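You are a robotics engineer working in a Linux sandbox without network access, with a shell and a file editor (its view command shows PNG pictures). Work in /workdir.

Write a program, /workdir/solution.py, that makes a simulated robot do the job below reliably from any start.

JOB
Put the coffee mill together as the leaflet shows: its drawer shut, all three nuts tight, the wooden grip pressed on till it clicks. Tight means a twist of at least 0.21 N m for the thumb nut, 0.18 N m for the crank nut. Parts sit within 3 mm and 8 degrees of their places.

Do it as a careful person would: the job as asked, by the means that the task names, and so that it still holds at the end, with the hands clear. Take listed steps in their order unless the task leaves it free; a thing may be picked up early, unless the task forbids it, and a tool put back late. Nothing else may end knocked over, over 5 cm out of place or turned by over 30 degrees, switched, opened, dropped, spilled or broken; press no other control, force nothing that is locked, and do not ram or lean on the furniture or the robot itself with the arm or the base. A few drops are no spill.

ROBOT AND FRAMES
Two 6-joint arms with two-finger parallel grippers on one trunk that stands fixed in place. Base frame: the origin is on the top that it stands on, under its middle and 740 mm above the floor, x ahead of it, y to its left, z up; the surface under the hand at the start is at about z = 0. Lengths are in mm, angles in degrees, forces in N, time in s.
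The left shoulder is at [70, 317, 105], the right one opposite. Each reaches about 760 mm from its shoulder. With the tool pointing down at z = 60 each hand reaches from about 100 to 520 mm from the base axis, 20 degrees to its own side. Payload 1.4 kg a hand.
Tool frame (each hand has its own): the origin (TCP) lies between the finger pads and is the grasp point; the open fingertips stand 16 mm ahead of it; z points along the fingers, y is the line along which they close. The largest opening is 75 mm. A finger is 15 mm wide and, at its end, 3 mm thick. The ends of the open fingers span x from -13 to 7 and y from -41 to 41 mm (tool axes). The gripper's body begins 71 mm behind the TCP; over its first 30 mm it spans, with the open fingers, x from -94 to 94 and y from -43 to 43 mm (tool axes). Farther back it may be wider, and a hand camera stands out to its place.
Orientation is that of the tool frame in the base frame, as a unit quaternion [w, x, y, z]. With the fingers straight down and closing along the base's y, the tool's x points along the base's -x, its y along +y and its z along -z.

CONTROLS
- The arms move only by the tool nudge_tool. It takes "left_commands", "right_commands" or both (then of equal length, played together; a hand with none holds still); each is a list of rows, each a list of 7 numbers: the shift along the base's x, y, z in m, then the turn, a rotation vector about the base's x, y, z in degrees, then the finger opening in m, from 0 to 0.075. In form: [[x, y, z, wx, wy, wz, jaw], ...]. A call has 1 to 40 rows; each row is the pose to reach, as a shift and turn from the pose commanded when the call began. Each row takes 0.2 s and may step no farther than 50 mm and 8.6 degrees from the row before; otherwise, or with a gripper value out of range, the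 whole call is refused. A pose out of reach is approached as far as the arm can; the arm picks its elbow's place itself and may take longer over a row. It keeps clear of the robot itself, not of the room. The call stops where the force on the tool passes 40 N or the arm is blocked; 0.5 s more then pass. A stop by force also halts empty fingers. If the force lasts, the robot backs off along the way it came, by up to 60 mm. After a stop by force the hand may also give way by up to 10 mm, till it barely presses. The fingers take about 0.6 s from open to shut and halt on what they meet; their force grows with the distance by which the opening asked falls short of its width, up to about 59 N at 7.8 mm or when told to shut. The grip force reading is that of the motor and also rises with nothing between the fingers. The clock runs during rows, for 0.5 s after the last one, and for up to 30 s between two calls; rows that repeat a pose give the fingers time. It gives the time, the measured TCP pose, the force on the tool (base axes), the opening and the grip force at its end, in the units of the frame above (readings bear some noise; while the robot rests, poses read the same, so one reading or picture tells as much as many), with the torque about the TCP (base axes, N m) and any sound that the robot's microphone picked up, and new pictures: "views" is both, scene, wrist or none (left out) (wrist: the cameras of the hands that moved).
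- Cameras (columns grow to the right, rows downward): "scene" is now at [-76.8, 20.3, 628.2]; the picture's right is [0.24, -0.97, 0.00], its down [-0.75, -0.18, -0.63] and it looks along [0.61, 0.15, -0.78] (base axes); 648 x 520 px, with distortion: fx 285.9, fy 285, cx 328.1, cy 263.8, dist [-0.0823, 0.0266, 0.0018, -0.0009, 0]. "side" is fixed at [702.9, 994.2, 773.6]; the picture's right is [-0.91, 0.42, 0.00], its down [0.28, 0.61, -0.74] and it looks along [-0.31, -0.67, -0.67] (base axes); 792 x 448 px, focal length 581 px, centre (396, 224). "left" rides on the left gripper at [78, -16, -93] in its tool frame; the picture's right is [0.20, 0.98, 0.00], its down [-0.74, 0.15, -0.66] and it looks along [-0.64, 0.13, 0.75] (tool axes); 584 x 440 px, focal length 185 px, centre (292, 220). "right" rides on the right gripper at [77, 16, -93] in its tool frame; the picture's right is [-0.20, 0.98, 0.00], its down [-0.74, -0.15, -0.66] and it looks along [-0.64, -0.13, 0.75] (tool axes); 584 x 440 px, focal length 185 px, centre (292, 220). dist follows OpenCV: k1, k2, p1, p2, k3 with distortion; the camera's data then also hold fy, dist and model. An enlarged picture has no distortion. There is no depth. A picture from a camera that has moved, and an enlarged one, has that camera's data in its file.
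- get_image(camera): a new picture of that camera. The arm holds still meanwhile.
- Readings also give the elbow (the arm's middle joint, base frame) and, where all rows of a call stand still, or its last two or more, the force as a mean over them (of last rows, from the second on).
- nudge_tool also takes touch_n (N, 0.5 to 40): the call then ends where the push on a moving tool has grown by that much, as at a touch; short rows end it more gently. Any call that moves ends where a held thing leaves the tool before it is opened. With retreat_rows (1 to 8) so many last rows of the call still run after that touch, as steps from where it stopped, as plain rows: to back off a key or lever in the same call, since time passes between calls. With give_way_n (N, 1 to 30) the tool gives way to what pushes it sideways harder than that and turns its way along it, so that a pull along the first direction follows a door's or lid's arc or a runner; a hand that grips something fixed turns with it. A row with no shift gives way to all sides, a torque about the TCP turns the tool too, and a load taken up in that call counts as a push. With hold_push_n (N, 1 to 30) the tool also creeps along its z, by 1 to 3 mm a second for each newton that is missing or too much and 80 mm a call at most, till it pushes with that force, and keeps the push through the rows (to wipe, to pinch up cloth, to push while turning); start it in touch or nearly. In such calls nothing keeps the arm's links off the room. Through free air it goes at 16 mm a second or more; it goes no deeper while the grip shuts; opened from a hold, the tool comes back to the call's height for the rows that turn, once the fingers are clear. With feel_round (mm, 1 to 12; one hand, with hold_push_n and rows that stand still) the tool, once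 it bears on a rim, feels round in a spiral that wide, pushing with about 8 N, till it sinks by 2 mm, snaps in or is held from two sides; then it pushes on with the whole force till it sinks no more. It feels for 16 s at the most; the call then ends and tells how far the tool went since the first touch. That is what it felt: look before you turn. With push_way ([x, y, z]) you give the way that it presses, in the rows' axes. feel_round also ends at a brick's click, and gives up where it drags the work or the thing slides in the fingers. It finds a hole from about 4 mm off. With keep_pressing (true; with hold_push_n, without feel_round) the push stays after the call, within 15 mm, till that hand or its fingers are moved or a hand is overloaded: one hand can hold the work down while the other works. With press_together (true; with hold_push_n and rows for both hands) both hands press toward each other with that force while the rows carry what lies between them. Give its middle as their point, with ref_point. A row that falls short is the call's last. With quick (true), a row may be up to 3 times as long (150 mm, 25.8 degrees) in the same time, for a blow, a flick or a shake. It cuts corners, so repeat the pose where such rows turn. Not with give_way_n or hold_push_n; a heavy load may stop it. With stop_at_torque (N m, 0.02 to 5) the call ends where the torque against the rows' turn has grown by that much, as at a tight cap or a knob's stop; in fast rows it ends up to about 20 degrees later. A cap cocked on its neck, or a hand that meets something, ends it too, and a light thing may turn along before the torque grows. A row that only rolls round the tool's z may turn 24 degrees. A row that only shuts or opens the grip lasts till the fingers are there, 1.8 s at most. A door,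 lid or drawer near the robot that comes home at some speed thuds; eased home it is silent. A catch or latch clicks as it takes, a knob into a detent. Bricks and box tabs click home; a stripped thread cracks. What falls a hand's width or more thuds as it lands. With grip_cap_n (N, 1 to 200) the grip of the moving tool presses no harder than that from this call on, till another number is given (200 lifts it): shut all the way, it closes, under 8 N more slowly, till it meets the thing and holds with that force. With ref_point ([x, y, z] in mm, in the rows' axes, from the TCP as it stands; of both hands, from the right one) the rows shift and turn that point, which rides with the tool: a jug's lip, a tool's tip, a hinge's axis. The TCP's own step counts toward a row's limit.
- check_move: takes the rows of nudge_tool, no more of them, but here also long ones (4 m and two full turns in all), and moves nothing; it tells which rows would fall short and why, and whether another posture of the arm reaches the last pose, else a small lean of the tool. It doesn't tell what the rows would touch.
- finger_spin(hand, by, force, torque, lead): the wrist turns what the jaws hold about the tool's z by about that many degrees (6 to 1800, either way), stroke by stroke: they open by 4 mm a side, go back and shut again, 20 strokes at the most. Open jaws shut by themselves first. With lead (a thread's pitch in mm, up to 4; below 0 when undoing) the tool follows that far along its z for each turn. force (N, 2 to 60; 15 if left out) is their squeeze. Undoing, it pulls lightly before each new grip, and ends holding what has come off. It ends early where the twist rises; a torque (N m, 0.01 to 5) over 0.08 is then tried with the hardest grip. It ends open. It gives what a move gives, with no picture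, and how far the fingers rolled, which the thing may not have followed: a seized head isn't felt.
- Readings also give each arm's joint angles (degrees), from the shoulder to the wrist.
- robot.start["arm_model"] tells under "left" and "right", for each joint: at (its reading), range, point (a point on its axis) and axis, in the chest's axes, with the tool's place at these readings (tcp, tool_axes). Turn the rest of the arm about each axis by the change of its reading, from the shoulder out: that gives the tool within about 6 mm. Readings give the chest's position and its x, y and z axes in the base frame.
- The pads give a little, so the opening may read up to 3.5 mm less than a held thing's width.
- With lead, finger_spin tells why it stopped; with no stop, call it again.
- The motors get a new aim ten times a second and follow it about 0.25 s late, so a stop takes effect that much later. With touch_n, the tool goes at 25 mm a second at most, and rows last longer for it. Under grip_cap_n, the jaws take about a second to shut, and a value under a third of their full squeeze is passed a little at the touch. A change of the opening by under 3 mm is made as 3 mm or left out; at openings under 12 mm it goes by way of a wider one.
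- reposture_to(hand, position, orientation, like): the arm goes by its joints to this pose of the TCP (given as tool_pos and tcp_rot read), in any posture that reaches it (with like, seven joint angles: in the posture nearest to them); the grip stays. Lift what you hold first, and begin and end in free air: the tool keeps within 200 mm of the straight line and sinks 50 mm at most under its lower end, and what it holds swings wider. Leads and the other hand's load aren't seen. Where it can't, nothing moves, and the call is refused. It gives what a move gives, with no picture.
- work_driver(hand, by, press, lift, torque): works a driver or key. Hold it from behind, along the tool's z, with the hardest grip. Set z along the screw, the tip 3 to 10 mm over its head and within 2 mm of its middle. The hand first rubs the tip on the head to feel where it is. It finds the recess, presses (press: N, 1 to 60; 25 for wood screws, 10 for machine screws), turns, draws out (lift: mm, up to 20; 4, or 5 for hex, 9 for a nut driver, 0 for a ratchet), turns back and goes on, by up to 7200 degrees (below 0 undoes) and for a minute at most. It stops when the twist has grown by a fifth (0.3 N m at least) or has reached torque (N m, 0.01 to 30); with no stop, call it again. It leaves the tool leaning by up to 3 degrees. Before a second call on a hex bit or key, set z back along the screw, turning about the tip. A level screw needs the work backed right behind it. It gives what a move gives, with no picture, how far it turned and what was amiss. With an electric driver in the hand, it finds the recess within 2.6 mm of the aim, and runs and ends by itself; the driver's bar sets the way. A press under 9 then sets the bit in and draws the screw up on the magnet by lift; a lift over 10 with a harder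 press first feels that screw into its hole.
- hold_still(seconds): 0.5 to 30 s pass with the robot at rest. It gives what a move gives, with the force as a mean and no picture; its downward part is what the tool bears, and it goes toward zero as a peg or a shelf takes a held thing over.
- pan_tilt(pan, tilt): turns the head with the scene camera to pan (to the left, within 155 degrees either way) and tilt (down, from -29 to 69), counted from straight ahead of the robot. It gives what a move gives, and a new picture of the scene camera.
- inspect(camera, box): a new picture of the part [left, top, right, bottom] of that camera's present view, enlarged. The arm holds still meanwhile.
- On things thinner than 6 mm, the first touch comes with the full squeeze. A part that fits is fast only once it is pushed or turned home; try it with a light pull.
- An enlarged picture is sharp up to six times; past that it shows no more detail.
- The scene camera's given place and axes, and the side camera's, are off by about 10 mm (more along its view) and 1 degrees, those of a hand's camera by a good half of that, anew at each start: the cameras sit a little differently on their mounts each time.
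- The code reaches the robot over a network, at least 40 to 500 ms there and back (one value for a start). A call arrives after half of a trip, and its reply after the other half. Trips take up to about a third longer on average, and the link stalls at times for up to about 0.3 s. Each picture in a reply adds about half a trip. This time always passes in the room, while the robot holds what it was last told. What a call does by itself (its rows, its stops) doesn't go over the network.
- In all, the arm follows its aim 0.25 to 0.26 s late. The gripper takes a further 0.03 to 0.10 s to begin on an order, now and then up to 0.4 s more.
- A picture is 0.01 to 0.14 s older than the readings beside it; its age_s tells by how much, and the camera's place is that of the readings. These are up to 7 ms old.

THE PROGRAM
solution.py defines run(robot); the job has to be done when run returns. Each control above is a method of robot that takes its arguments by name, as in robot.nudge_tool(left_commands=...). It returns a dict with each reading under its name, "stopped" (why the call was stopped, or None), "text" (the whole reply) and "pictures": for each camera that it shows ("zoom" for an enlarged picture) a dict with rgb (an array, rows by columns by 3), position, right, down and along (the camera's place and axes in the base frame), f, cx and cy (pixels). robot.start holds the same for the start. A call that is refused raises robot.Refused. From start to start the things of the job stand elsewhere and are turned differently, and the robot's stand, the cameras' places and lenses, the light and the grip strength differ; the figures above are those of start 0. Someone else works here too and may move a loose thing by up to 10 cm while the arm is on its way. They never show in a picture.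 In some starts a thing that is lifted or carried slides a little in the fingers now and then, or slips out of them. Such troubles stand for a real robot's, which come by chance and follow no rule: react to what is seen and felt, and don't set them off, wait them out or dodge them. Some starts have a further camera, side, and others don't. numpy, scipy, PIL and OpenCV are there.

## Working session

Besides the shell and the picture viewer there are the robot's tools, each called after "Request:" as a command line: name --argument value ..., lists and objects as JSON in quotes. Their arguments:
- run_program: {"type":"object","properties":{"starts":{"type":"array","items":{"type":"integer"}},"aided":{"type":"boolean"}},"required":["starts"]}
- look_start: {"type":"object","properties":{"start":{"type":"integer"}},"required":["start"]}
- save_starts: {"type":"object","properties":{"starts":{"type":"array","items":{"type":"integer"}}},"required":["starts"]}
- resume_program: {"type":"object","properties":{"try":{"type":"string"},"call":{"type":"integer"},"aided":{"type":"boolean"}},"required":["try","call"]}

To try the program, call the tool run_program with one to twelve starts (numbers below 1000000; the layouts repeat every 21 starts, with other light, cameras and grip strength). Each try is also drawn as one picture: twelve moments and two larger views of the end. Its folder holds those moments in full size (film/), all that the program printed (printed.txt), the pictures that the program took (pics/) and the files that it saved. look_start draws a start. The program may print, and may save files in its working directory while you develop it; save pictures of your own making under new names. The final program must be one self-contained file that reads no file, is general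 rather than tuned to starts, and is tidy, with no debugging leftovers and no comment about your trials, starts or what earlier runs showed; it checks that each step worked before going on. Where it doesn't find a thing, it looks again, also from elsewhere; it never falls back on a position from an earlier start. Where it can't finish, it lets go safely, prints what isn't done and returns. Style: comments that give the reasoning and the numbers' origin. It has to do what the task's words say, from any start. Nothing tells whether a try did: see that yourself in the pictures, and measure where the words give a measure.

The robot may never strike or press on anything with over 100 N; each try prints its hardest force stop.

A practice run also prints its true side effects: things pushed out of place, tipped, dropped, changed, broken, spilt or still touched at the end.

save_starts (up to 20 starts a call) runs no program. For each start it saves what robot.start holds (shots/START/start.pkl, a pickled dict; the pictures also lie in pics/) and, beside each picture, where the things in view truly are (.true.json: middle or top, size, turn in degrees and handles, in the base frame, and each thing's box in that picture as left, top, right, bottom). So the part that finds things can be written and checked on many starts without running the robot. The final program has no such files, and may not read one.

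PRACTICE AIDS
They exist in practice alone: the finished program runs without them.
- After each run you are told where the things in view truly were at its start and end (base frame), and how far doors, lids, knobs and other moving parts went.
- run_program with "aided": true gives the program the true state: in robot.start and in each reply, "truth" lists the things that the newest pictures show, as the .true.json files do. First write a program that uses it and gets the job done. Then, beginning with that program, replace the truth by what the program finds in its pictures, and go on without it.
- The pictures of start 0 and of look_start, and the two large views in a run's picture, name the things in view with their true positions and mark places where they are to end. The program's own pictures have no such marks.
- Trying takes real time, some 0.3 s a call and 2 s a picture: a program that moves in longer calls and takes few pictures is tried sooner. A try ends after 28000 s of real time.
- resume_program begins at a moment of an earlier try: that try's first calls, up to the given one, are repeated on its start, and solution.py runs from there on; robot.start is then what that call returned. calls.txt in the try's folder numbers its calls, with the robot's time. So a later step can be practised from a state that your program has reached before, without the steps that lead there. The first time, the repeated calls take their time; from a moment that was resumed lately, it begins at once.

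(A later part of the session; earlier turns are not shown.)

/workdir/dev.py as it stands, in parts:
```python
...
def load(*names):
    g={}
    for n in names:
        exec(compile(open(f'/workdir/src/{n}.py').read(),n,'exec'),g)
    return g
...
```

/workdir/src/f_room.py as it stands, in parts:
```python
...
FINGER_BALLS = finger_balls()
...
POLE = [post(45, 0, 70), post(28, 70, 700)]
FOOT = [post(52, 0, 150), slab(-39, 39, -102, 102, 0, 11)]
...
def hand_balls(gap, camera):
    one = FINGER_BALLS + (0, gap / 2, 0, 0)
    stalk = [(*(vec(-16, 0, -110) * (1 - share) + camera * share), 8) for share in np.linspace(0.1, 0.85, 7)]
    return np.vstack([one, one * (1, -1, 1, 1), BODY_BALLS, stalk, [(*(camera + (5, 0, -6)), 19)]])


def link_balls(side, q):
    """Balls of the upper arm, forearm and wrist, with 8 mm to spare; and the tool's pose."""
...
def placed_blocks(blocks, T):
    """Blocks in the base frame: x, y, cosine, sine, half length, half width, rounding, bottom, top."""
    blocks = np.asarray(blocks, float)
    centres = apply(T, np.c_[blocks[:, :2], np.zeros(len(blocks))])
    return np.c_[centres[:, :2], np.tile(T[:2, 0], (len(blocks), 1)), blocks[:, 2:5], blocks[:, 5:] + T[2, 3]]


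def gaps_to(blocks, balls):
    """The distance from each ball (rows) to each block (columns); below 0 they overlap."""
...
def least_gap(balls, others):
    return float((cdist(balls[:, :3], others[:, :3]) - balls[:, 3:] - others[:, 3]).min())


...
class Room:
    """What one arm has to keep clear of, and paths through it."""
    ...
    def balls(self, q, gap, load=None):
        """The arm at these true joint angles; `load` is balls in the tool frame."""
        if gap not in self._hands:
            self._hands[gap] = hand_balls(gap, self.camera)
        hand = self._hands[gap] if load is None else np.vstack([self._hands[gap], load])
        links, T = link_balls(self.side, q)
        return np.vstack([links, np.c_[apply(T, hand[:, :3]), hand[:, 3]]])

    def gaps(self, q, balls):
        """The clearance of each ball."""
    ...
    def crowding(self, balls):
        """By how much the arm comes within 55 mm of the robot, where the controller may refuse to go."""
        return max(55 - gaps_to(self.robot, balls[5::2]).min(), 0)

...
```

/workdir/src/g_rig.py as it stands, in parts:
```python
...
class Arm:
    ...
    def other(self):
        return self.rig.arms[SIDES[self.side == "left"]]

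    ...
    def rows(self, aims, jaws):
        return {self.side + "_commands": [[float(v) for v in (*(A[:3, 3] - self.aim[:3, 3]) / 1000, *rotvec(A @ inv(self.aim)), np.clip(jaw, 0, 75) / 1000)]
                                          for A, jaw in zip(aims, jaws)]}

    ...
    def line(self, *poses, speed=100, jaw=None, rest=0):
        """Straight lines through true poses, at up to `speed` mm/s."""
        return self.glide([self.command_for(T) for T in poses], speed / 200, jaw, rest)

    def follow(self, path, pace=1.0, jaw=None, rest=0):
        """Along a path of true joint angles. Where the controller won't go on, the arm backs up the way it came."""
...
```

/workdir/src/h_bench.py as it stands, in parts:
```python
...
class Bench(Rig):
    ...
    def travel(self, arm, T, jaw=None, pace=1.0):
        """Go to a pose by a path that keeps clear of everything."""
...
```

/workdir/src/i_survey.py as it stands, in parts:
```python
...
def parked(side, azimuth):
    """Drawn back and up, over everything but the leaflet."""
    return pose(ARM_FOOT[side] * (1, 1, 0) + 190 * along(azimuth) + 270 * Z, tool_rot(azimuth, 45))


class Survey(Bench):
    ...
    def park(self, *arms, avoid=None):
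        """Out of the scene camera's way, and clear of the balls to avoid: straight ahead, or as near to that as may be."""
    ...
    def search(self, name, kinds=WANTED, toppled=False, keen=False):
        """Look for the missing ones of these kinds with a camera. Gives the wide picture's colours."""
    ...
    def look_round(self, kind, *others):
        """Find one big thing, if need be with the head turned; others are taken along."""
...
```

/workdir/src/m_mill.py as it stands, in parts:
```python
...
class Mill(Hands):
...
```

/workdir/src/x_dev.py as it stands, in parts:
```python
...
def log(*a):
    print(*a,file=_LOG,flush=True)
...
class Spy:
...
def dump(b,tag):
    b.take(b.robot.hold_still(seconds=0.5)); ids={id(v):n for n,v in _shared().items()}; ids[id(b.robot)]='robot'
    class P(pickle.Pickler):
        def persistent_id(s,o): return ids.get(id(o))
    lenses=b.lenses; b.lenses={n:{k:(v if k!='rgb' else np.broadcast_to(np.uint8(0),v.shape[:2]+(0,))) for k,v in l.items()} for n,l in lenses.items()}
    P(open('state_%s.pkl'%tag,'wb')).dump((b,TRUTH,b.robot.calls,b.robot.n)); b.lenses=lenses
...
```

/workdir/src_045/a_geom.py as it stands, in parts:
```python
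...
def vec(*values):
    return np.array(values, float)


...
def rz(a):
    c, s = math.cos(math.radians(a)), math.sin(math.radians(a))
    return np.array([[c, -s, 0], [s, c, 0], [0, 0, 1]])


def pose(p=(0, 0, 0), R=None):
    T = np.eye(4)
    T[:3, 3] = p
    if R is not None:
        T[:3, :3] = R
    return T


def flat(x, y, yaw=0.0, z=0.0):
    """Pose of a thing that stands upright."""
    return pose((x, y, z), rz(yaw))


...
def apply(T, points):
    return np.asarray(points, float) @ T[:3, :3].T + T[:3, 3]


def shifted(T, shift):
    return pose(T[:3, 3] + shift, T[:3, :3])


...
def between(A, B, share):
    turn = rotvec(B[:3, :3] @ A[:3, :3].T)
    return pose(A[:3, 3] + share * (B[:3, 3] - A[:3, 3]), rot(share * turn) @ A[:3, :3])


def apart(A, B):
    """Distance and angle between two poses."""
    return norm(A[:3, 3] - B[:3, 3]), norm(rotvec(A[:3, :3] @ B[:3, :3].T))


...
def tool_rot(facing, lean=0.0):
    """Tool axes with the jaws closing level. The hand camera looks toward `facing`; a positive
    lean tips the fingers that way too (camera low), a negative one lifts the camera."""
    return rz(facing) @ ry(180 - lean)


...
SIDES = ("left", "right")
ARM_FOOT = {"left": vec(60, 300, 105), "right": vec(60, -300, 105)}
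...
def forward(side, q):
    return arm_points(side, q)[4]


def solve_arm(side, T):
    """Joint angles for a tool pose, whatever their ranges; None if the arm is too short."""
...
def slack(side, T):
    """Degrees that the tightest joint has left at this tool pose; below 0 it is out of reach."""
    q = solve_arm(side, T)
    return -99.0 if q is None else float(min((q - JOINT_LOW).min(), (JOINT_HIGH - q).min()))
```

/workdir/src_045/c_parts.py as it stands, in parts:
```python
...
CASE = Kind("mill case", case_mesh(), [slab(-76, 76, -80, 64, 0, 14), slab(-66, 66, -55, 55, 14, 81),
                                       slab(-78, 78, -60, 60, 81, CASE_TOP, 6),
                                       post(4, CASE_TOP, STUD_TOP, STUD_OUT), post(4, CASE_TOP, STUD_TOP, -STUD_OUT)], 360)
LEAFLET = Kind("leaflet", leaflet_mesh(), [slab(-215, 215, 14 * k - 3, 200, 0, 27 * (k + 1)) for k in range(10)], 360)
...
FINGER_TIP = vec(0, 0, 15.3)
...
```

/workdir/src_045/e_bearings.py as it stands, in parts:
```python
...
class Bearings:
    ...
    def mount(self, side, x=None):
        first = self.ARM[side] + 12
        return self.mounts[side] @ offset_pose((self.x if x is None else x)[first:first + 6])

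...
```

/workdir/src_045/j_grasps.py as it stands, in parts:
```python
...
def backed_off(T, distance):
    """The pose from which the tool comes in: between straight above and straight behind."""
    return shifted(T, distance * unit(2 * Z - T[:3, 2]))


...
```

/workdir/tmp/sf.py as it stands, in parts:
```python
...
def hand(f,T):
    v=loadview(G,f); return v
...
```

```bash
cd /workdir && sed -n 1,215p src/k_plan.py
```

```text
# --------------------------------------------------------------------------------------
# Planning: which arm, which grasp, from which side; and what has to make way first.
# --------------------------------------------------------------------------------------

class Way:
    """One way to do something. `goal` is the pose of the thing to which the grasp applies;
    `balls` is the room that the arm needs, and `blockers` are the loose things in it. The tool's
    pose at the work is `tool`; the `tight` poses lie so near the robot that they may be barred."""

    def __init__(self, side, grasp, goal, score, balls, blockers, tool=None, tight=()):
        self.side, self.grasp, self.goal, self.tool, self.tight = side, grasp, goal, tool, list(tight)
        self.score, self.balls, self.blockers = score, balls, blockers
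        self.extra = self.helper = self.turn = None


def ranked(ways):
    return sorted(filter(None, ways), key=lambda way: -way.score)


def best(ways):
    return next(iter(ranked(ways)), None)


class Judge:
    """Rates runs of tool poses. Fixed things rule a run out; loose ones only cost, since they can be moved.
    `mill` stands for the case and its parts, when the question is about another place or stage."""

    def __init__(self, bench, skip=(), mill=None):
        things = [thing for thing in bench.things if thing not in skip and not thing.holder]
        fixed = [thing.blocks() for thing in things if not thing.loose and (mill is None or thing.seat is None and thing.kind is not CASE)]
        self.rooms = {side: Room(side, bench.bearings.mount(side)[:3, 3], fixed + (mill or []), None, bench.surroundings()) for side in SIDES}
        loose = [(thing, block) for thing in things if thing.loose for block in thing.blocks()]
        self.shunned = bench.shunned
        self.owners, self.blocks = [thing for thing, _ in loose], np.reshape([block for _, block in loose], (-1, 9))

    def in_the_way(self, balls):
        """The loose things within 5 mm of these balls, and the clearance of the rest."""
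        near = np.nonzero(blocks_near(self.blocks, balls))[0]
        gaps = gaps_to(self.blocks[near], balls).min(0)
        return list(dict.fromkeys(self.owners[k] for k in near[gaps < 5])), gaps[gaps >= 5].min(initial=99)

    def rate(self, side, grasp, goal, poses, gap=None, load=None, margin=2):
        """The way through these poses, or None. A load counts at the first of them."""
        joints = []
        for T in poses:
            q = solve_arm(side, T)
            if q is None or (q < JOINT_LOW + 1).any() or (q > JOINT_HIGH - 1).any():
                return None
            joints.append(q)
        cost = grasp.cost + sum(cost for name, P, cost in self.shunned if name == side and any(
            norm(P[:3, 3] - T[:3, 3]) < 25 and apart(P, T)[1] < 10 for T in poses))
        if cost == math.inf:
            return None
        room, swept, clear = self.rooms[side], [], 12.0
        for q in joints:
            swept.append(room.balls(q, grasp.opening if gap is None else gap, None if swept else load))
            gaps = room.gaps(q, swept[-1])
            # The fingers have to come close; only the rest of the arm earns by its clearance.
            clear = min(clear, gaps[:FINGERS.start].min(), gaps[FINGERS.stop:].min())
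            if clear < margin or gaps[FINGERS].min() < -0.5:
                return None
        crowding = [room.crowding(balls) for balls in swept]
        swept, joints = np.vstack(swept), np.array(joints)
        blockers, rest = self.in_the_way(swept)
        spare = min((joints - JOINT_LOW).min(), (JOINT_HIGH - joints).min(), 20)
        # Within 20 mm of the robot, the controller bars about every other pose.
        cost += 0.15 * max(crowding) + 0.5 * max(max(crowding) - 35, 0) + 20 * len(blockers)
        score = min(clear, rest) + 0.4 * spare - 0.03 * np.abs(joints[0, 4:]).sum() - cost
        return Way(side, grasp, goal, score, swept, blockers, poses[0], itertools.compress(poses, crowding))

    def picks(self, kind, T, side, grasp):
        """The ways to take a thing at T with this arm and grasp, best first."""
        if norm(T[:2, 3] - ARM_FOOT[side][:2]) > 860:
            return []
        ways = []
        for turn in likes(kind, T):
            tool = T @ turn @ grasp.tool
            poses = [tool, backed_off(tool, 40)] + [shifted(tool, 40 * Z)] * (kind is SPINDLE)
            ways.append(self.rate(side, grasp, T @ turn, poses))
        return ranked(ways)


def longest_arc(ways):
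    """The longest unbroken run among ways that go once round, 10 degrees apart; 120 degrees are enough."""
    runs = [list(itertools.takewhile(bool, (ways + ways)[k:k + 13])) for k in range(len(ways))]
    return max(runs, key=lambda run: (len(run), sum(way.score for way in run)))


class Planner(Survey):
    def fitting_ways(self, kind, C, seats=None, crank=0.0):
        """For each arm and grasp, the best way to put a part on."""
        fitting, judge = FITTINGS[kind], Judge(self, mill=mill_blocks(C, kind, crank))
        seats = seats or [seat_of(kind, crank) @ turn for turn in likes(kind)]
        heights = [fitting.hover - fitting.seat, fitting.gates[-1] - fitting.seat, fitting.release - fitting.seat]
        return ranked(best(judge.rate(side, grasp, seat, [shifted(C @ seat @ grasp.tool, h * Z) for h in heights], grasp.width + 10) for seat in seats)
                      for side in SIDES for grasp in GRASPS[kind])

    def facings(self, kind, C, side, grasp, judge, stud=0.0):
        """The ways to hold a nut, from all sides in the order in which it is turned."""
        fitting = FITTINGS[kind]
        seats = [seat_of(kind, stud=stud) @ flat(0, 0, -turn) for turn in range(0, 360, 10)]
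        return [judge.rate(side, grasp, seat, [shifted(C @ seat @ grasp.tool, h * Z) for h in (0, fitting.release - fitting.seat + 4)], grasp.width + 10)
                for seat in seats]

    def stroke_way(self, kind, C, judge, arc):
        """The way to put a nut on in the middle of an arc and to turn it through that; `extra` is its span."""
        if len(arc) < 5:
            return None
        span, grasp, fitting = 10 * (len(arc) - 1), arc[0].grasp, FITTINGS[kind]
        goal = arc[0].goal @ flat(0, 0, -span / 2)
        way = judge.rate(arc[0].side, grasp, goal, [shifted(C @ goal @ grasp.tool, (fitting.hover - fitting.seat) * Z)], grasp.width + 10)
        if way:
            way.extra, way.score = span, np.mean([each.score for each in arc]) + span / 6
            way.tool, way.tight = arc[len(arc) // 2].tool, way.tight + arc[0].tight + arc[-1].tight
            way.balls = np.vstack([way.balls] + [each.balls for each in arc[::2]])
            way.blockers = judge.in_the_way(way.balls)[0]
        return way

    def thumb_nut_ways(self, C, stud):
        judge = Judge(self, mill=mill_blocks(C, THUMB_NUT))
        return ranked(self.stroke_way(THUMB_NUT, C, judge, longest_arc(self.facings(THUMB_NUT, C, side, grasp, judge, stud)))
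                      for side in SIDES for grasp in GRASPS[THUMB_NUT])

    def crank_grasp_ways(self, C, crank, grasps, before):
        """Ways to come at the crank's pin or grip along the fingers."""
        judge, P = Judge(self, mill=mill_blocks(C, before, crank)), C @ seat_of(CRANK, crank)
        return ranked(judge.rate(side, grasp, P, [P @ grasp.tool, P @ grasp.tool @ pose((0, 0, -40))], max(grasp.opening, 34))
                      for side in SIDES for grasp in grasps)

    def crank_nut_ways(self, C, crank):
        """The spindle would turn along, so the other hand has to hold the crank's pin: that is each way's `helper`."""
        judge, helpers, ways = Judge(self, mill=mill_blocks(C, CRANK_NUT, crank)), self.crank_grasp_ways(C, crank, PIN_GRASPS, CRANK_NUT), []
        for side, grasp in itertools.product(SIDES, GRASPS[CRANK_NUT][4:]):
            around = self.facings(CRANK_NUT, C, side, grasp, judge)
            arcs = [(longest_arc([way if way and least_gap(way.balls[::3], helper.balls[::2]) > 22 else None for way in around]), helper)
                    for helper in helpers if helper.side != side and any(around)]
            for arc, helper in sorted(arcs, key=lambda pair: -3 * len(pair[0]) - pair[1].score)[:2]:
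                way = self.stroke_way(CRANK_NUT, C, judge, arc)
                if way:
                    way.helper, way.score = helper, way.score + helper.score / 2
                    ways.append(way)
        return ranked(ways)

    def grip_ways(self, C, crank):
        """The ways to put the grip on its pin; none unless it can be squeezed home there as well."""
        return self.crank_grasp_ways(C, crank, SQUEEZES, None) and self.fitting_ways(GRIP, C, crank=crank)

    def drawer_ways(self, C):
        """The drawer is set on the plinth and pushed in till `extra` mm are left and the fingers near the case."""
        judge, ways = Judge(self, [self.the(DRAWER)], mill_blocks(C, DRAWER)), []
        for side, grasp in itertools.product(SIDES, GRASPS[DRAWER]):
            load = balls_of(DRAWER)
            load[:, :3] = apply(inv(grasp.tool), load[:, :3])
            for left in (34, 48, 60, 72):
                start, end = (C @ DRAWER_SEAT @ pose((0, -out, 0)) @ grasp.tool for out in (104, left))
                way = judge.rate(side, grasp, DRAWER_SEAT, [shifted(start, 4 * Z), shifted(start, 30 * Z), end, backed_off(end, 35)], grasp.width + 10, load)
                if way:
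                    way.extra, way.score = left, way.score - left / 12
                    ways.append(way)
                    break
        return ranked(ways)

    def shutting_ways(self, C, left):
        built = self.the(BURR).seat is not None
        judge = Judge(self, [self.the(DRAWER)], None if built else mill_blocks(C, DRAWER))
        ends = [C @ DRAWER_SEAT @ pose((0, -out, 0)) for out in (left + 6, 0)]
        return ranked(judge.rate(side, grasp, DRAWER_SEAT, [T for end in ends for T in (end @ grasp.tool, backed_off(end @ grasp.tool, 35))])
                      for side in SIDES for grasp in DRAWER_SHUTS)

    def suits_drawer(self, C):
        return bool(self.shutting_ways(C, 72) and self.drawer_ways(C))

    def crank_span(self, C, crank):
        """By how much a stroke could turn the crank nut with the crank pointing that way; 0 unless the grip can follow."""
        return max((way.extra for way in self.grip_ways(C, crank) and self.crank_nut_ways(C, crank)), default=0)

    def suits_mill(self, C, span, cranks):
        """Whether every later step could be done with the case at C, the nuts turned by `span`
        degrees a stroke, and the crank pointing one of these ways."""
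        spindle = self.the(SPINDLE)
        judge = Judge(self, [spindle])
        return (all(any(way.extra >= span for way in self.thumb_nut_ways(C, stud)) for stud in (-STUD_OUT, STUD_OUT))
                and any(self.crank_span(C, crank) >= span for crank in cranks)
                and any(judge.picks(SPINDLE, spindle.T, way.side, way.grasp) for way in self.fitting_ways(SPINDLE, C))
                and all(self.fitting_ways(kind, C) for kind in (BURR, WASHER, HOPPER, LOCK_RING)))

    def case_move(self, suits):
        """The least troublesome slide of the case to a place that suits, or None."""
        C, judge = self.bearings.case(), Judge(self, mill=[])
        # Its outline with the drawer's knob, as balls that stand 12 mm out for the slide's wandering.
        rim = np.array([(x, y, 22) for x in np.linspace(-68, 68, 8) for y in np.linspace(-75, 54, 8) if abs(x) > 60 or not -70 < y < 50])
        fixed = np.vstack([judge.rooms["left"].solids, judge.rooms["left"].column, *self.surroundings()])
        options = []
        for dx, dy, turn in itertools.product(range(-210, 211, 35), range(-280, 281, 35), range(-150, 151, 25)):
            goal = flat(C[0, 3] + dx, C[1, 3] + dy, yaw_of(C) + turn)
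            near, far = sorted(norm(goal[:2, 3] - foot[:2]) for foot in ARM_FOOT.values())
            if 230 < near < 440 and far < 740 and (dx or dy or turn):
                steps = [between(C, goal, share) for share in np.linspace(0, 1, 2 + int(math.hypot(dx, dy) / 30 + abs(turn) / 15))]
                balls = np.c_[np.vstack([apply(T, rim) for T in steps[1:]]), np.full(len(rim) * (len(steps) - 1), 22.0)]
                if gaps_to(fixed, balls).min() > 0 and self.on_table(balls[:, :3]).min() > 30:
                    # A stud behind the hopper is hard to get at, so they should stand side by side as the arm sees them.
                    askew = abs(unit(min((goal[:3, 3] - foot for foot in ARM_FOOT.values()), key=norm)) @ goal[:3, 0])
                    # The farther hand has to reach the crank, which is hard if that points outward.
                    outward = max(abs(goal[1, 3]) - 100, 0) * (goal[1, 3] * goal[1, 0] > 0)
                    cost = (math.hypot(dx, dy) / 12 + abs(turn) / 8 + abs(near - 340) / 8 + 12 * askew + outward / 4
                            + 8 * len(judge.in_the_way(balls)[0]))
                    options.append((cost, steps, balls))
        refused = []
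        for _, steps, balls in sorted(options, key=lambda option: option[0]):
            goal = steps[-1]
            if any(distance < 40 and angle < 20 for distance, angle in (apart(goal, T) for T in refused)):
                continue
            way = best(judge.rate(side, grasp, goal, [T @ grasp.tool for T in steps] + [shifted(T @ grasp.tool, 35 * Z) for T in (C, goal)])
```

```bash
cd /workdir && sed -n 215,350p src/k_plan.py; grep -n "^RAKES\|^PUSH\|^def askew_grasps" -A8 src/j_grasps.py | head -50
```

```text
            way = best(judge.rate(side, grasp, goal, [T @ grasp.tool for T in steps] + [shifted(T @ grasp.tool, 35 * Z) for T in (C, goal)])
                       for side in SIDES for grasp in CASE_GRASPS)
            if way and suits(goal):
                way.balls = np.vstack([way.balls, balls])
                way.blockers = judge.in_the_way(way.balls)[0]
                return way
            refused += [goal] * bool(way)
            if len(refused) > 30:
                break
        return None

    def spots(self, thing, keep_out, sides):
        """Free places on the table, the handiest for these arms first."""
        radius = max(thing.kind.radius, thing.kind.height / 2 + 4)
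        cells = np.array([(x, y, 10, radius) for x in range(-60, 700, 25) for y in range(-800, 801, 25)], float)
        cells = cells[self.on_table(cells) > radius + 35]
        blocks = [other.blocks() for other in self.things if other is not thing and not other.holder]
        blocks += [placed_blocks(POLE, np.eye(4)), *self.surroundings()] + [placed_blocks(FOOT, flat(*foot[:2])) for foot in ARM_FOOT.values()]
        free = gaps_to(np.vstack(blocks), cells).min(1)
        if keep_out is not None:
            low = keep_out[keep_out[:, 2] - keep_out[:, 3] < thing.kind.height + 15]
            gaps = np.linalg.norm(cells[:, None, :2] - low[:, :2], axis=2) - low[:, 3]
            free = np.minimum(free, gaps.min(1, initial=999) - radius + 8)
        reaches = np.array([np.linalg.norm(cells[:, :2] - ARM_FOOT[side][:2], axis=1) for side in sides])
        cost = (np.maximum(np.abs(reaches - 370) - 70, 0).sum(0) + 0.15 * np.linalg.norm(cells[:, :2] - thing.middle[:2], axis=1) - 2 * np.minimum(free, 60)
                + 2 * np.maximum(170 - np.linalg.norm(cells[:, :2] - self.the(CASE).middle[:2], axis=1), 0))
        taken = []
        for k in np.argsort(cost):
            if free[k] > 20 and reaches.max(0)[k] < 660 and all(norm(cells[k, :2] - before) > 45 for before in taken):
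                taken.append(cells[k, :2])
                yield cells[k, :2]

    def put_aside_way(self, thing, holds, wanted=(), keep_out=None):
        """How to put a thing down so that one of the wanted ways can take it from there. `holds` are the
        ways in which it can be picked up now. Gives the hold and the put, or None."""
        kind, judge, found = thing.kind, Judge(self, [thing]), []
        puts = {hold: set_down(kind, hold.grasp) for hold in holds}

        def worth(T, sides):
            """Of the best way to go on from where it comes to rest; if that is on its side, it has to be righted next."""
            number = kind.stance(T)
            takes = [(way.side, way.grasp, way.score) for way in wanted] if number == 0 else [
                (side, grasp, 0) for side in sides for grasp in righting_grasps(kind, number) if kind.tips(grasp.put)[0] < kind.tips(T)[0] - 20]
            return max((pick.score + score for side, grasp, score in takes for pick in judge.picks(kind, T, side, grasp)[:1]
                        if not pick.blockers), default=None)

        for sides in dict.fromkeys(frozenset([hold.side] + [way.side for way in wanted[:1]]) for hold in holds):
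            feasible = 0
            for spot in itertools.islice(self.spots(thing, keep_out, sides), 40):
                onward, count = {}, len(found)
                for hold, yaw in itertools.product([hold for hold in holds if hold.side in sides], ROUND):
                    T = flat(*spot, yaw) @ puts[hold]
                    put = judge.rate(hold.side, hold.grasp, T, [T @ hold.grasp.tool, backed_off(T @ hold.grasp.tool, 40)])
                    if put and not put.blockers:
                        T = landing(kind, T)
                        key = kind.stance(T), round(heading(T[:3, 2])) if on_its_side(T) else round(yaw_of(T)) % (kind.period or 1)
                        if key not in onward:
                            onward[key] = worth(T, sides) if wanted else 0
                        if onward[key] is not None:
                            found.append((hold.score + put.score + onward[key] - feasible, hold, put))
                feasible += len(found) > count
                if feasible == 4:
                    break
        return max(found, key=lambda option: option[0])[1:] if found else None

    def rake_way(self, thing):
        """With the hand rolled over, the camera no longer limits the lean and the arm reaches some 40 mm
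        farther. A corner of the shut fingers then drops into a hole and draws the thing in by `extra`."""
        judge, ways = Judge(self, [thing]), []
        for side, (hole, radius), roll, lean, short in itertools.product(SIDES, HOOKS.get(thing.kind, ()), (-55, 55, -65, 65, -80, 80), range(40, 73), (0, 1.5, 3)):
            hole = apply(thing.T, hole)
            if norm(hole - ARM_FOOT[side]) < 600:
                continue
            outward = unit((hole - ARM_FOOT[side]) * (1, 1, 0))
            R = tool_rot(heading(outward), lean) @ rz(roll)
            corner = min(TIP_CORNERS @ R.T, key=lambda point: point[2])
            tool = pose(hole + (max(9 - radius, -radius / 3) - short) * outward - 0.4 * radius * Z - corner, R)
            lane = np.array([(*(thing.middle - share * outward)[:2], 10, thing.kind.radius) for share in (15, 30)])
            way = judge.rate(side, Grasp(0, inv(thing.T) @ tool, lean / 2 + 4 * short + 3 * (abs(roll) < 60), 0), thing.T, [tool, backed_off(tool, 30), shifted(tool, -35 * outward)], margin=0)
            if way:
                way.extra, way.balls = -35 * outward, np.vstack([way.balls, lane])
                way.blockers = judge.in_the_way(way.balls)[0]
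                ways.append(way)
        return best(ways)

    def push_way(self, thing):
        """A thing that lies too near the robot or the leaflet to be gripped is pushed out by `extra`.
        The shut fingertips meet it at its foot, so that it doesn't tip; the hand may stand any way."""
        judge, own, ways = Judge(self, [thing]), thing.blocks(), []
        fixed, hand = np.vstack([judge.rooms["left"].solids, judge.rooms["left"].column]), hand_balls(0, vec(78, 0, -93))
        for direction in map(along, range(0, 360, 20)):
            lane = np.array([(*(thing.middle + share * direction)[:2], 14, 0) for share in range(-100, 46)])
            rooms, start = gaps_to(fixed, lane[100:]).min(1), lane[:100][gaps_to(own, lane[:100] * (1, 1, 0.3, 1)).min(1) > 9][-1]
            if rooms[-1] < rooms[0] + 6 or rooms.min() < rooms[0] - 2 or self.on_table(lane[-1]) < 40:
                continue
            for facing, lean, roll in itertools.product(range(0, 360, 30), (10, 30, 50, 65), (0, 90, 180, 270)):
                R = tool_rot(facing, lean) @ rz(roll)
                tool = pose(vec(*start[:2], 3) - R @ FINGER_TIP * (1, 1, 0) - (TIP_CORNERS @ R[2]).min() * Z, R)
                balls = np.vstack([np.c_[apply(T, hand[:, :3]), hand[:, 3]] for T in (tool, shifted(tool, 8 * Z), backed_off(tool, 20))])
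                gaps, touching = (gaps_to(own, placed).min(1) for placed in (balls, balls[:len(hand)] + (*7 * direction, 0)))
                if gaps.min() < 2 or (balls[:len(hand)][touching < 0, 2] > 12).any():
                    continue
                for side in SIDES:
                    way = judge.rate(side, Grasp(0, inv(thing.T) @ tool, 0, 0), thing.T,
                                     [tool, backed_off(tool, 30), shifted(tool, 45 * direction), backed_off(shifted(tool, 45 * direction), 30)])
                    if way:
                        way.extra, way.balls = 45 * direction, np.vstack([way.balls, lane[115::15] + (0, 0, 0, thing.kind.radius)])
                        way.blockers = judge.in_the_way(way.balls)[0]
                        way.score += (rooms[-1] - rooms[0]) / 3
                        ways.append(way)
        return best(ways)

    def swing_way(self, crank, turn, grasps, before):
        """The hold that takes the crank farthest through a turn; `extra` is the tool's poses on the way."""
        C, ways = self.bearings.case(), []
        marks = np.linspace(0, turn, math.ceil(abs(turn) / 12) + 1)[1:]
        judges = [Judge(self, mill=mill_blocks(C, before, crank + mark)) for mark in marks]
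        for start, share in itertools.product(self.crank_grasp_ways(C, crank, grasps, before)[:40], (0, 0.7)):
            way = Way(start.side, start.grasp, start.goal, start.score, start.balls, [], start.tool, start.tight)
            way.extra = []
            for mark, judge in zip(marks, judges):
                # The pin turns between the pads, so the hand needn't turn all the way with the crank.
                P = C @ seat_of(CRANK, crank + mark)
                tool = turned(P @ start.grasp.tool, (share - 1) * mark * Z, apply(P, (CRANK_THROW, 0, 0)))
                step = judge.rate(start.side, start.grasp, P, [tool, tool @ pose((0, 0, -30))], 40)
                if not step or step.blockers:
                    break
                way.extra.append(tool)
                way.tight += step.tight[:1]
                way.score, way.balls, way.turn = way.score + 10, np.vstack([way.balls, step.balls]), mark
            ways += [way] * bool(way.extra)
        return best(ways)
107:def askew_grasps(kind):
108-    """A last resort for putting a part elsewhere: each grasp, turned a little about its pads in every
109-    way. The lower finger is lifted off the table, and the higher one must still bear on the part."""
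110-    stance, grasps = kind.stances[0], []
111-    for grasp, tilt, lean, turn in itertools.product(GRASPS[kind] + SHIFTS.get(kind, []), (0, -6, 6, -12, 12), (0, -6, 6), (0, 7)):
112-        T = stance @ grasp.tool
113-        T = turned(T, tilt * np.cross(T[:3, 1], Z) + lean * T[:3, 1] + turn * Z, apply(T, FINGER_TIP))
114-        lowest, slope = apply(T, TIP_CORNERS * (1, 0, 1))[:, 2].min(), abs(T[2, 1])
115-        lift = max(1.2 + slope * (grasp.width / 2 + 8) - lowest, 0)
```

```bash
cd /workdir && ./lg 046_start178 "STEP 7" | cut -c1-330 | tail -n +71 | grep -v "'begin'" | grep -v "> rake" | cut -c1-250| head -24; grep -h "meet" runs/046_start178/replies.txt | grep nudge | sed -E "s/out of reach, approached as far as the arm can: //; s/\"(left|right) joints allow[^\"]*\"//" | cut -c1-260 | head -12
```

```text
 sight_loose v77 #214 thrust washer left => fit(0.65 n353 s2.2 [-3.2 -2.5 1.7 -0.2 0.1 0.2]) 
 sight_loose v78 #220 thrust washer left => fit(0.76 n304 s2.6 [15.1 6.9 1.6 -0.3 -0. -0.9]) 
 > take_thing #220 418s cpu 206 thrust washer way(right lean 41 w19 score 7 extra blk [])
 sight_loose v79 #225 thrust washer right => fit(0.70 n366 s2.4 [-2.9 6.6 5.5 0.7 0.3 -0.5]) 
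 !! #226 431s nudge_tool None ["right hand out of reach, approached as far as the arm can: row 3 (row 3: the arm would meet the robot's body; short by 11.0 mm and 0.0 deg
 TROUBLE #226 431s the arm would meet the robot ['fit', 'put_on', 'fetch', 'shift', 'w', 'take_thing', 'come_in', 'line', 'glide', 'play']
 > take_thing #231 433s cpu 207 thrust washer way(right lean 28 w19 score -11 extra blk [])
 > take_thing #234 440s cpu 208 thrust washer way(left lean 33 w19 score -5 extra blk [])
 > take_thing #236 440s cpu 212 thrust washer way(right lean 36 w19 score 3 extra blk [])
 > take_thing #237 440s cpu 217 thrust washer way(right lean 36 w19 score 0 extra blk [])
 > take_thing #238 440s cpu 221 thrust washer way(right lean 35 w19 score -0 extra blk [])
 > take_thing #239 440s cpu 226 thrust washer way(right lean 48 w19 score 1 extra blk [])
 > take_thing #240 440s cpu 231 thrust washer way(right lean 41 w19 score -2 extra blk [])
 > take_thing #241 440s cpu 236 thrust washer way(right lean 41 w19 score -3 extra blk [])
 > take_thing #242 440s cpu 241 thrust washer way(right lean 48 w19 score -4 extra blk [])
 > take_thing #243 440s cpu 246 thrust washer way(right lean 47 w19 score -3 extra blk [])
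 > take_thing #244 440s cpu 251 thrust washer way(left lean 20 w19 score -2 extra blk [])
 > take_thing #245 440s cpu 256 thrust washer way(right lean 29 w19 score -10 extra blk [])
 > take_thing #246 440s cpu 261 thrust washer way(right lean 23 w19 score -13 extra blk [])
 sight_loose v89 #269 thrust washer left => fit(0.82 n507 s1.8 [ 1.5 -3. 1.2 -0.1 -0. -1.9]) 
 sight_loose v90 #274 thrust washer left => fit(0.83 n415 s2.4 [-15.2 -8.6 1.3 -0.1 -0. -12.1]) 
 > take_thing #274 557s cpu 304 thrust washer way(left lean 35 w19 score 0 extra blk [])
 > take_thing #279 559s cpu 304 thrust washer way(left lean 35 w19 score 0 extra blk [])
 > take_thing #284 562s cpu 305 thrust washer way(left lean 28 w19 score 3 extra blk [])
#226 431.0 [721] nudge_tool [7] ["right hand row 3 (row 3: the arm would meet the robot's body; short by 11.0 mm and 0.0 degrees)", ] ('right', [70.6, 170.5, 57.9], [-0.8, -3.4, -3.3], 35.0, 0.1, [84.6, 20.0, 0.0, 104.2, 15.1, 74.6, -14.1])
#289 570.1 [949] nudge_tool [7] ["left hand row 2 (row 2: the arm would meet the robot's body; short by 10.0 mm and 0.0 degrees)", ] ('left', [24.2, 169.8, 57.9], [0.9, 1.4, -0.7], 35.0, 0.1, [123.9, -38.4, 0.0, 145.4, 66.7, 119.1, 81.2])
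```

```bash
cd /workdir && grep -n "check_move" runs/046_start178/replies.txt | sed -n '1,4p;30,33p' | cut -c1-200; grep -h check_move runs/046_start171/replies.txt | cut -c1-140 | head -5; for r in runs/*_start{10,31,52,73,115,22,43,64,106}; do echo $r $(grep -h "ALL DONE\|FAILED" $r/log.txt 2>/dev/null | head -1 | cut -c1-80) $(grep -c TROUBLE $r/log.txt 2>/dev/null); done 2>/dev/null; tail -3 runs/046_start178/calls.txt | cut -c1-200
```

```text
157:#157 211.4 [337] check_move [1] ["left hand would fall short: row 1 (row 1: the arm would meet the robot's body; short by 70.0 mm and 23.0 degrees; no clear posture reaches the last pose from here
159:#159 216.2 [341] check_move [1] ["right hand would fall short: row 1 (row 1: the arm would meet the robot's body; short by 25.0 mm and 5.0 degrees; no clear posture reaches the last pose from here
160:#160 216.2 [346] check_move [1] ["left hand would fall short: row 1 (row 1: the arm would meet the robot's body; short by 86.0 mm and 18.0 degrees; no clear posture reaches the last pose from here
161:#161 216.2 [352] check_move [1] ["left hand would fall short: row 1 (row 1: the arm would meet the robot's body; short by 83.0 mm and 16.0 degrees; no clear posture reaches the last pose from here
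187:#187 216.2 [517] check_move [1] ["left hand would fall short: row 1 (row 1: the arm would meet the robot's body; short by 71.0 mm and 10.0 degrees; no clear posture reaches the last pose from here
188:#188 216.2 [531] check_move [1] ["left hand would fall short: row 1 (row 1: the arm would meet the robot's body; short by 76.0 mm and 11.0 degrees; no clear posture reaches the last pose from here
189:#189 216.2 [541] check_move [1] ["left hand would fall short: row 1 (row 1: the arm would meet the robot's body; short by 70.0 mm and 9.0 degrees; no clear posture reaches the last pose from here)
190:#190 216.2 [551] check_move [1] ["left hand would fall short: row 1 (row 1: the arm would meet the robot's body; short by 77.0 mm and 18.0 degrees; no clear posture reaches the last pose from here
#86 105.1 [176] check_move [1] ['every row is in reach'] False
#87 105.1 [177] check_move [1] ['every row is in reach'] False
#116 171.5 [264] check_move [1] ['every row is in reach'] False
#117 171.5 [264] check_move [1] ['every row is in reach'] False
#124 185.8 [280] check_move [1] ['every row is in reach'] False
runs/004_start10
runs/008_start31 0
runs/027_start31 0
runs/031_start31 FAILED #216 314s the thrust washer isn't where it was 7
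runs/032_start31 FAILED #215 319s the arm couldn't follow 7
runs/034_start52 7
runs/038_start73 ALL DONE #865 1447s 44
runs/042_start115 FAILED #365 731s the thrust washer isn't where it was 60
runs/027_start22 0
runs/034_start43 FAILED #908 1084s not found: cone burr 6
runs/038_start64 ALL DONE #845 1388s 1
runs/042_start106 ALL DONE #888 1611s 1
329 597.7 s nudge_tool
330 598.5 s nudge_tool
331 598.7 s get_image
```

```bash
cd /workdir && python3 - <<'EOF'
import json,numpy as np
L=json.load(open('layouts.json'))
for k in sorted(L,key=int):
    out=[]
    for t in L[k]:
        x,y=t['centre'][:2]; r=max(t['size'][:2])/2
        col=np.hypot(x-60,abs(y)-300)-52; pl=np.hypot(max(abs(x-60)-39,0),max(abs(abs(y)-300)-102,0)); po=np.hypot(x,y)-50
        g=min(col,pl,po)
        if g<62: out.append('%s(%d,%d) c%.0f p%.0f o%.0f'%(t['name'].split()[-2][:5]+' '+t['name'].split()[-1],x,y,col,pl,po))
    print(k,out)
EOF
```

```text
0 ['crank nut(131,175) c92 p39 o169']
1 ['cone burr(138,272) c31 p39 o255', 'lock ring(154,194) c90 p55 o198']
2 []
3 ['thrus washer(96,166) c87 p32 o142']
4 []
5 ['crank grip(112,-168) c90 p33 o152']
6 ['cone burr(154,236) c62 p55 o232', 'lock ring(70,-84) c164 p114 o59']
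7 []
8 []
9 []
10 ['thrus washer(34,183) c68 p15 o136', 'thumb nut(100,-46) c205 p152 o60']
11 []
12 []
13 ['crank grip(145,230) c58 p46 o222']
14 ['spind sleeve(78,-30) c219 p168 o34']
15 ['thrus washer(151,-195) c87 p52 o197', 'cone burr(75,-164) c85 p34 o130', 'spind sleeve(17,-140) c114 p58 o91', 'thumb nut(137,-268) c31 p38 o251']
16 []
17 []
18 []
19 ['spind sleeve(79,-18) c231 p180 o31', 'thumb nut(139,-172) c98 p48 o171']
```

```bash
cd /workdir && cat > tmp/probe.py <<'EOF'

def run(robot):
    b=Mill(Spy(robot)); raw=robot; dice=np.random.default_rng(int(abs(robot.start['left_tool_pos'][0]*1000)))
    for arm in b.arms.values():
        arm.line(shifted(arm.T,20*Z)); arm.follow([arm.true_q,solve_arm(arm.side,parked(arm.side,arm.q[0]))],rest=1)
    b.look_round(LEAFLET,CASE); b.park()
    out=[]; t0=time.time()
    for block,(az,jaw) in enumerate(((5,35),(48,0),(-10,50),(90,35))):
        for arm in b.arms.values():
            try: b.travel(arm,parked(arm.side,np.sign(ARM_FOOT[arm.side][1])*az),jaw)
            except Trouble as e: log('no',az,e)
        n=0
        while time.time()-t0<(block+1)*95:
            arm=b.arms[SIDES[dice.integers(2)]]; s=np.sign(ARM_FOOT[arm.side][1]); u=dice.uniform()
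            room=Room(arm.side,b.bearings.mount(arm.side)[:3,3],[],None)
            p=vec(dice.uniform(-20,200),dice.uniform(120,400)*(s if u<.5 else -s),dice.uniform(3,25)) if u<.8 else vec(dice.uniform(-20,150),dice.uniform(-130,130),dice.uniform(3,25))
            for _ in range(60):
                R=tool_rot(dice.uniform(0,360),dice.uniform(-40,70))@rz(dice.choice([0,0,0,dice.uniform(-180,180)]))
                T=pose(p-R@FINGER_TIP,R); H=backed_off(T,70)
                if slack(arm.side,T)>1 and slack(arm.side,H)>1: break
            else: continue
            q=solve_arm(arm.side,T); balls=room.balls(q,jaw)
            if room.gaps(q,balls).min()<-3 or room.crowding(balls)<8: continue
            qh=solve_arm(arm.side,H); up=solve_arm(arm.side,shifted(H,120*Z)); up=qh if up is None or slack(arm.side,shifted(H,120*Z))<0 else up
            aims=[forward(arm.side,arm.q+(up-arm.q)*k) for k in np.linspace(0,1,7)[1:]]+[H,T]
            try: r=raw.check_move(**arm.rows(aims,[jaw]*len(aims)))
            except raw.Refused as e: continue
            out.append(dict(side=arm.side,aims=[arm.aim]+aims,jaw=jaw,other=arm.other.q.copy(),other_gap=arm.other.gap,text=r['text'],mount=b.bearings.mount(arm.side)[:3,3])); n+=1
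        log('block',block,n); pickle.dump(out,open('probe.pkl','wb'))
    print(len(out))
EOF
./mk tmp/probe.py
```

```text
(no output)
```

Request:
run_program --starts '[178,169]' --aided true

```text
start 178: the program ran to its end; ended at 253 s after 1216 calls; force stops 0; side effects: none; picture: runs/047_start178/film.png
truly, at the start (base frame, mm): mill case middle [331.0, 238.0, 55.0], turned -151.0 degrees; grounds drawer middle [452.0, 366.0, 22.0], turned -120.0 degrees; outer burr middle [374.0, 457.0, 11.0], turned -118.0 degrees; steel spindle middle [327.0, 37.0, 81.0], turned -131.0 degrees; thrust washer middle [34.0, 183.0, 4.0], turned 69.0 degrees; cone burr middle [249.0, 115.0, 11.0], turned 30.0 degrees; spindle sleeve middle [194.0, 55.0, 14.0], turned 26.0 degrees; red hopper middle [567.0, 468.0, 29.0], turned -128.0 degrees; hopper cover middle [630.0, 394.0, 8.0], turned -103.0 degrees; notched grind ring middle [289.0, -111.0, 6.0], turned -103.0 degrees; lock ring middle [238.0, -34.0, 4.0], turned -98.0 degrees; crank arm middle [458.0, 521.0, 14.0], turned 48.0 degrees; thumb nut middle [214.0, 158.0, 8.0], turned -53.0 degrees; thumb nut middle [100.0, -46.0, 8.0], turned 7.0 degrees; crank nut middle [132.0, 24.0, 10.0], turned 110.0 degrees; wooden crank grip middle [216.0, 318.0, 13.0], turned -49.0 degrees
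truly, at the end (base frame, mm): mill case middle [331.0, 238.0, 55.0], turned -151.0 degrees; grounds drawer middle [452.0, 366.0, 22.0], turned -120.0 degrees; outer burr middle [374.0, 457.0, 11.0], turned -118.0 degrees; steel spindle middle [327.0, 37.0, 81.0], turned -131.0 degrees; thrust washer middle [34.0, 183.0, 4.0], turned 69.0 degrees; cone burr middle [249.0, 115.0, 11.0], turned 30.0 degrees; spindle sleeve middle [194.0, 55.0, 14.0], turned 26.0 degrees; red hopper middle [567.0, 468.0, 29.0], turned -128.0 degrees; hopper cover middle [630.0, 394.0, 8.0], turned -103.0 degrees; notched grind ring middle [289.0, -111.0, 6.0], turned -103.0 degrees; lock ring middle [238.0, -34.0, 4.0], turned -98.0 degrees; crank arm middle [458.0, 521.0, 14.0], turned 48.0 degrees; thumb nut middle [214.0, 158.0, 8.0], turned -53.0 degrees; thumb nut middle [100.0, -46.0, 8.0], turned 7.0 degrees; crank nut middle [132.0, 24.0, 10.0], turned 110.0 degrees; wooden crank grip middle [216.0, 318.0, 13.0], turned -49.0 degrees
1201

start 169: the program ran to its end; ended at 257 s after 1218 calls; force stops 0; side effects: none; picture: runs/047_start169/film.png
truly, at the start (base frame, mm): mill case middle [428.0, 193.0, 55.0], turned -46.0 degrees; grounds drawer middle [436.0, 442.0, 22.0], turned -102.0 degrees; outer burr middle [166.0, 411.0, 11.0], turned 13.0 degrees; steel spindle middle [292.0, 121.0, 81.0], turned -147.0 degrees; thrust washer middle [334.0, -91.0, 4.0], turned -59.0 degrees; cone burr middle [138.0, 272.0, 11.0], turned 168.0 degrees; spindle sleeve middle [335.0, 46.0, 14.0], turned -52.0 degrees; red hopper middle [602.0, 323.0, 29.0], turned 51.0 degrees; hopper cover middle [549.0, 577.0, 8.0], turned 82.0 degrees; notched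 grind ring middle [220.0, 180.0, 6.0], turned -48.0 degrees; lock ring middle [154.0, 194.0, 4.0], turned 61.0 degrees; crank arm middle [276.0, 363.0, 14.0], turned 82.0 degrees; thumb nut middle [355.0, -50.0, 8.0], turned 131.0 degrees; thumb nut middle [217.0, 34.0, 8.0], turned 117.0 degrees; crank nut middle [449.0, -92.0, 10.0], turned -72.0 degrees; wooden crank grip middle [240.0, 263.0, 13.0], turned -167.0 degrees
truly, at the end (base frame, mm): mill case middle [428.0, 193.0, 55.0], turned -46.0 degrees; grounds drawer middle [436.0, 442.0, 22.0], turned -102.0 degrees; outer burr middle [166.0, 411.0, 11.0], turned 13.0 degrees; steel spindle middle [292.0, 121.0, 81.0], turned -147.0 degrees; thrust washer middle [334.0, -91.0, 4.0], turned -59.0 degrees; cone burr middle [138.0, 272.0, 11.0], turned 168.0 degrees; spindle sleeve middle [335.0, 46.0, 14.0], turned -52.0 degrees; red hopper middle [602.0, 323.0, 29.0], turned 51.0 degrees; hopper cover middle [549.0, 577.0, 8.0], turned 82.0 degrees; notched grind ring middle [220.0, 180.0, 6.0], turned -48.0 degrees; lock ring middle [154.0, 194.0, 4.0], turned 61.0 degrees; crank arm middle [276.0, 363.0, 14.0], turned 82.0 degrees; thumb nut middle [355.0, -50.0, 8.0], turned 131.0 degrees; thumb nut middle [217.0, 34.0, 8.0], turned 117.0 degrees; crank nut middle [449.0, -92.0, 10.0], turned -72.0 degrees; wooden crank grip middle [240.0, 263.0, 13.0], turned -167.0 degrees
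1203
```

```bash
cd /workdir && cat > tmp/pa.py <<'EOF'
from tmp.fake import *
import re,collections
np.set_printoptions(precision=1,suppress=True,linewidth=200)
D=sum((pickle.load(open(f'runs/047_start{s}/probe.pkl','rb')) for s in (178,169)),[])
S=[]  # (side,q,jaw,other,label,kind,mount)
cnt=collections.Counter()
for d in D:
    t=d['text']; m=re.search(r"\(row (\d+): ([^;]*); short by ([\d.]+) mm and ([\d.]+)",t)
    if not m:
        cnt['ok']+=1; S.append(dict(d,q=solve_arm(d['side'],d['aims'][-1]),lab='ok')); continue
    k=int(m[1]); cnt[m[2],k==8,'no clear' in t]+=1
    A,B=d['aims'][k-1],d['aims'][k]; dist,ang=apart(A,B); share=1-(float(m[3])/dist if dist>5*ang else float(m[4])/ang)
    if 'meet' in m[2]:
        q=solve_arm(d['side'],between(A,B,np.clip(share,0,1)))
        if q is not None: S.append(dict(d,q=q,lab='edge',why=m[2],row=k,share=share))
        if 'no clear' in t: S.append(dict(d,q=solve_arm(d['side'],d['aims'][-1]),lab='bad',why=m[2]))
def parts(s):
    side=s['side']; links,T=link_balls(side,s['q']); hand=hand_balls(s['jaw'],s['mount']); hand=np.c_[apply(T,hand[:,:3]),hand[:,3]]; n=2*len(FINGER_BALLS)
    return dict(upper=links[:5],fore=links[5:10],wrist=links[10:],finger=hand[:n],rack=hand[n:n+25],motor=hand[n+25:n+29],cam=hand[-8:])
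def bodies(s):
    own,oth=(placed_blocks(FOOT,flat(*ARM_FOOT[n][:2])) for n in (s['side'],SIDES[s['side']=='left']))
    P=placed_blocks(POLE,np.eye(4)); return dict(ocol=own[:1],oplate=own[1:],xcol=oth[:1],xplate=oth[1:],base=P[:1],pole=P[1:])
if __name__=='__main__':
    for k,v in cnt.items(): print(k,v)
    F=[]
    for s in S:
        p,b=parts(s),bodies(s); f={(a,c):gaps_to(b[c],p[a]).min() for a in p for c in b if (a,c) not in(('upper','ocol'),('upper','oplate'))}
        xl=link_balls(SIDES[s['side']=='left'],s['other'])[0]
        f.update({(a,'xupper'):least_gap(p[a],xl[:5]) for a in p}); f.update({(a,'oupper'):least_gap(p[a],p['upper']) for a in ('finger','rack','motor','cam')})
        F.append(f)
    for key in F[0]:
        ok=np.array([f[key] for f,s in zip(F,S) if s['lab']=='ok']); lo=np.sort(ok)[:4]
        if lo[0]<60: print(key,'least ok',lo,'edges within 6:',sum(abs(f[key]-lo[0])<6 for f,s in zip(F,S) if s['lab']=='edge'))
    pickle.dump((S,F),open('tmp/pa.pkl','wb'))
EOF
./py tmp/pa.py
```

```text
ok 1293
('joint 4 at its end (1 is at the shoulder)', False, False) 190
("the arm would meet the robot's body", True, True) 488
('joint 6 at its end (1 is at the shoulder)', False, False) 11
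("the arm would meet the robot's body", False, True) 75
("the arm would meet the robot's body", False, False) 62
('the arm would meet the other arm', False, True) 70
('the arm would meet the other arm', True, True) 8
('the arm would meet the other arm', False, False) 50
("the arm would meet the robot's body", True, False) 32
('joint 4, 6 at its end (1 is at the shoulder)', False, False) 10
('joint 4 at its end (1 is at the shoulder)', False, True) 102
('joint 4, 6 at its end (1 is at the shoulder)', False, True) 5
('joint 6 at its end (1 is at the shoulder)', False, True) 4
("the arm can't take that pose from this posture", False, False) 3
("the arm can't take that pose from this posture", False, True) 1
('upper', 'pole') least ok [39.1 40.9 41.8 45.2] edges within 6: 5
('fore', 'ocol') least ok [32.6 35.6 36.3 36.4] edges within 6: 0
('fore', 'xcol') least ok [58.9 81.6 87.1 90.5] edges within 6: 0
('fore', 'pole') least ok [-2.6 -2.3 -1.6 -1.5] edges within 6: 15
('wrist', 'ocol') least ok [-1.8 10.9 12.6 13.4] edges within 6: 0
('wrist', 'xcol') least ok [14.6 23.4 30.4 33.8] edges within 6: 0
('wrist', 'base') least ok [44.6 45.2 53.6 54.3] edges within 6: 0
('wrist', 'pole') least ok [-2.4  3.3  4.5  4.8] edges within 6: 7
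('finger', 'ocol') least ok [ 8.6 10.8 13.5 14. ] edges within 6: 130
('finger', 'oplate') least ok [3.8 4.5 6.4 6.9] edges within 6: 1
('finger', 'xcol') least ok [0.2 4.7 7.5 8.7] edges within 6: 6
('finger', 'xplate') least ok [-1.9  5.5  6.1  7.3] edges within 6: 0
('finger', 'base') least ok [-2.7  0.   1.1  1.9] edges within 6: 2
('finger', 'pole') least ok [-2.4 -0.4 -0.4 -0.1] edges within 6: 18
('rack', 'ocol') least ok [6.3 6.8 8.1 9.9] edges within 6: 121
('rack', 'oplate') least ok [16.1 16.1 16.9 23.8] edges within 6: 0
('rack', 'xcol') least ok [5.2 6.1 7.2 7.9] edges within 6: 9
('rack', 'xplate') least ok [35.2 42.7 54.7 54.9] edges within 6: 0
('rack', 'base') least ok [2.6 2.7 5.6 6.2] edges within 6: 0
('rack', 'pole') least ok [-1.7 -0.7  0.8  1.1] edges within 6: 19
('motor', 'ocol') least ok [12.5 22.1 22.9 24.4] edges within 6: 1
('motor', 'oplate') least ok [46.4 47.7 49.4 50.2] edges within 6: 0
('motor', 'xcol') least ok [20.  23.  23.8 29.2] edges within 6: 4
('motor', 'xplate') least ok [56.1 72.8 77.2 78.6] edges within 6: 0
('motor', 'base') least ok [21.5 27.7 28.  28. ] edges within 6: 0
('motor', 'pole') least ok [13.6 14.7 15.3 16.3] edges within 6: 13
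('cam', 'ocol') least ok [2.8 2.8 3.1 3.1] edges within 6: 44
('cam', 'oplate') least ok [ 1.6  9.3 13.1 14.6] edges within 6: 0
('cam', 'xcol') least ok [ 8.2  8.8 11.1 16.5] edges within 6: 0
('cam', 'xplate') least ok [ 5.2 21.4 22.8 27.4] edges within 6: 0
('cam', 'base') least ok [-2.5 -2.  -1.3  0.4] edges within 6: 1
('cam', 'pole') least ok [-2.1 -2.  -2.  -1.6] edges within 6: 3
('fore', 'xupper') least ok [31.8 40.3 41.2 43.6] edges within 6: 7
('wrist', 'xupper') least ok [16.7 21.2 25.5 32.9] edges within 6: 16
('finger', 'xupper') least ok [11.4 15.7 16.9 19. ] edges within 6: 12
('rack', 'xupper') least ok [ 5.3 13.6 13.9 16.4] edges within 6: 3
('motor', 'xupper') least ok [23.1 23.5 27.5 31. ] edges within 6: 6
('cam', 'xupper') least ok [ 0.1  9.2 17.6 24. ] edges within 6: 9
('finger', 'oupper') least ok [35.4 38.  38.4 38.8] edges within 6: 119
('rack', 'oupper') least ok [28.  29.9 30.9 32.2] edges within 6: 180
('motor', 'oupper') least ok [38.5 39.4 39.5 39.5] edges within 6: 62
('cam', 'oupper') least ok [-0.7 -0.4 -0.2  0.1] edges within 6: 11
```

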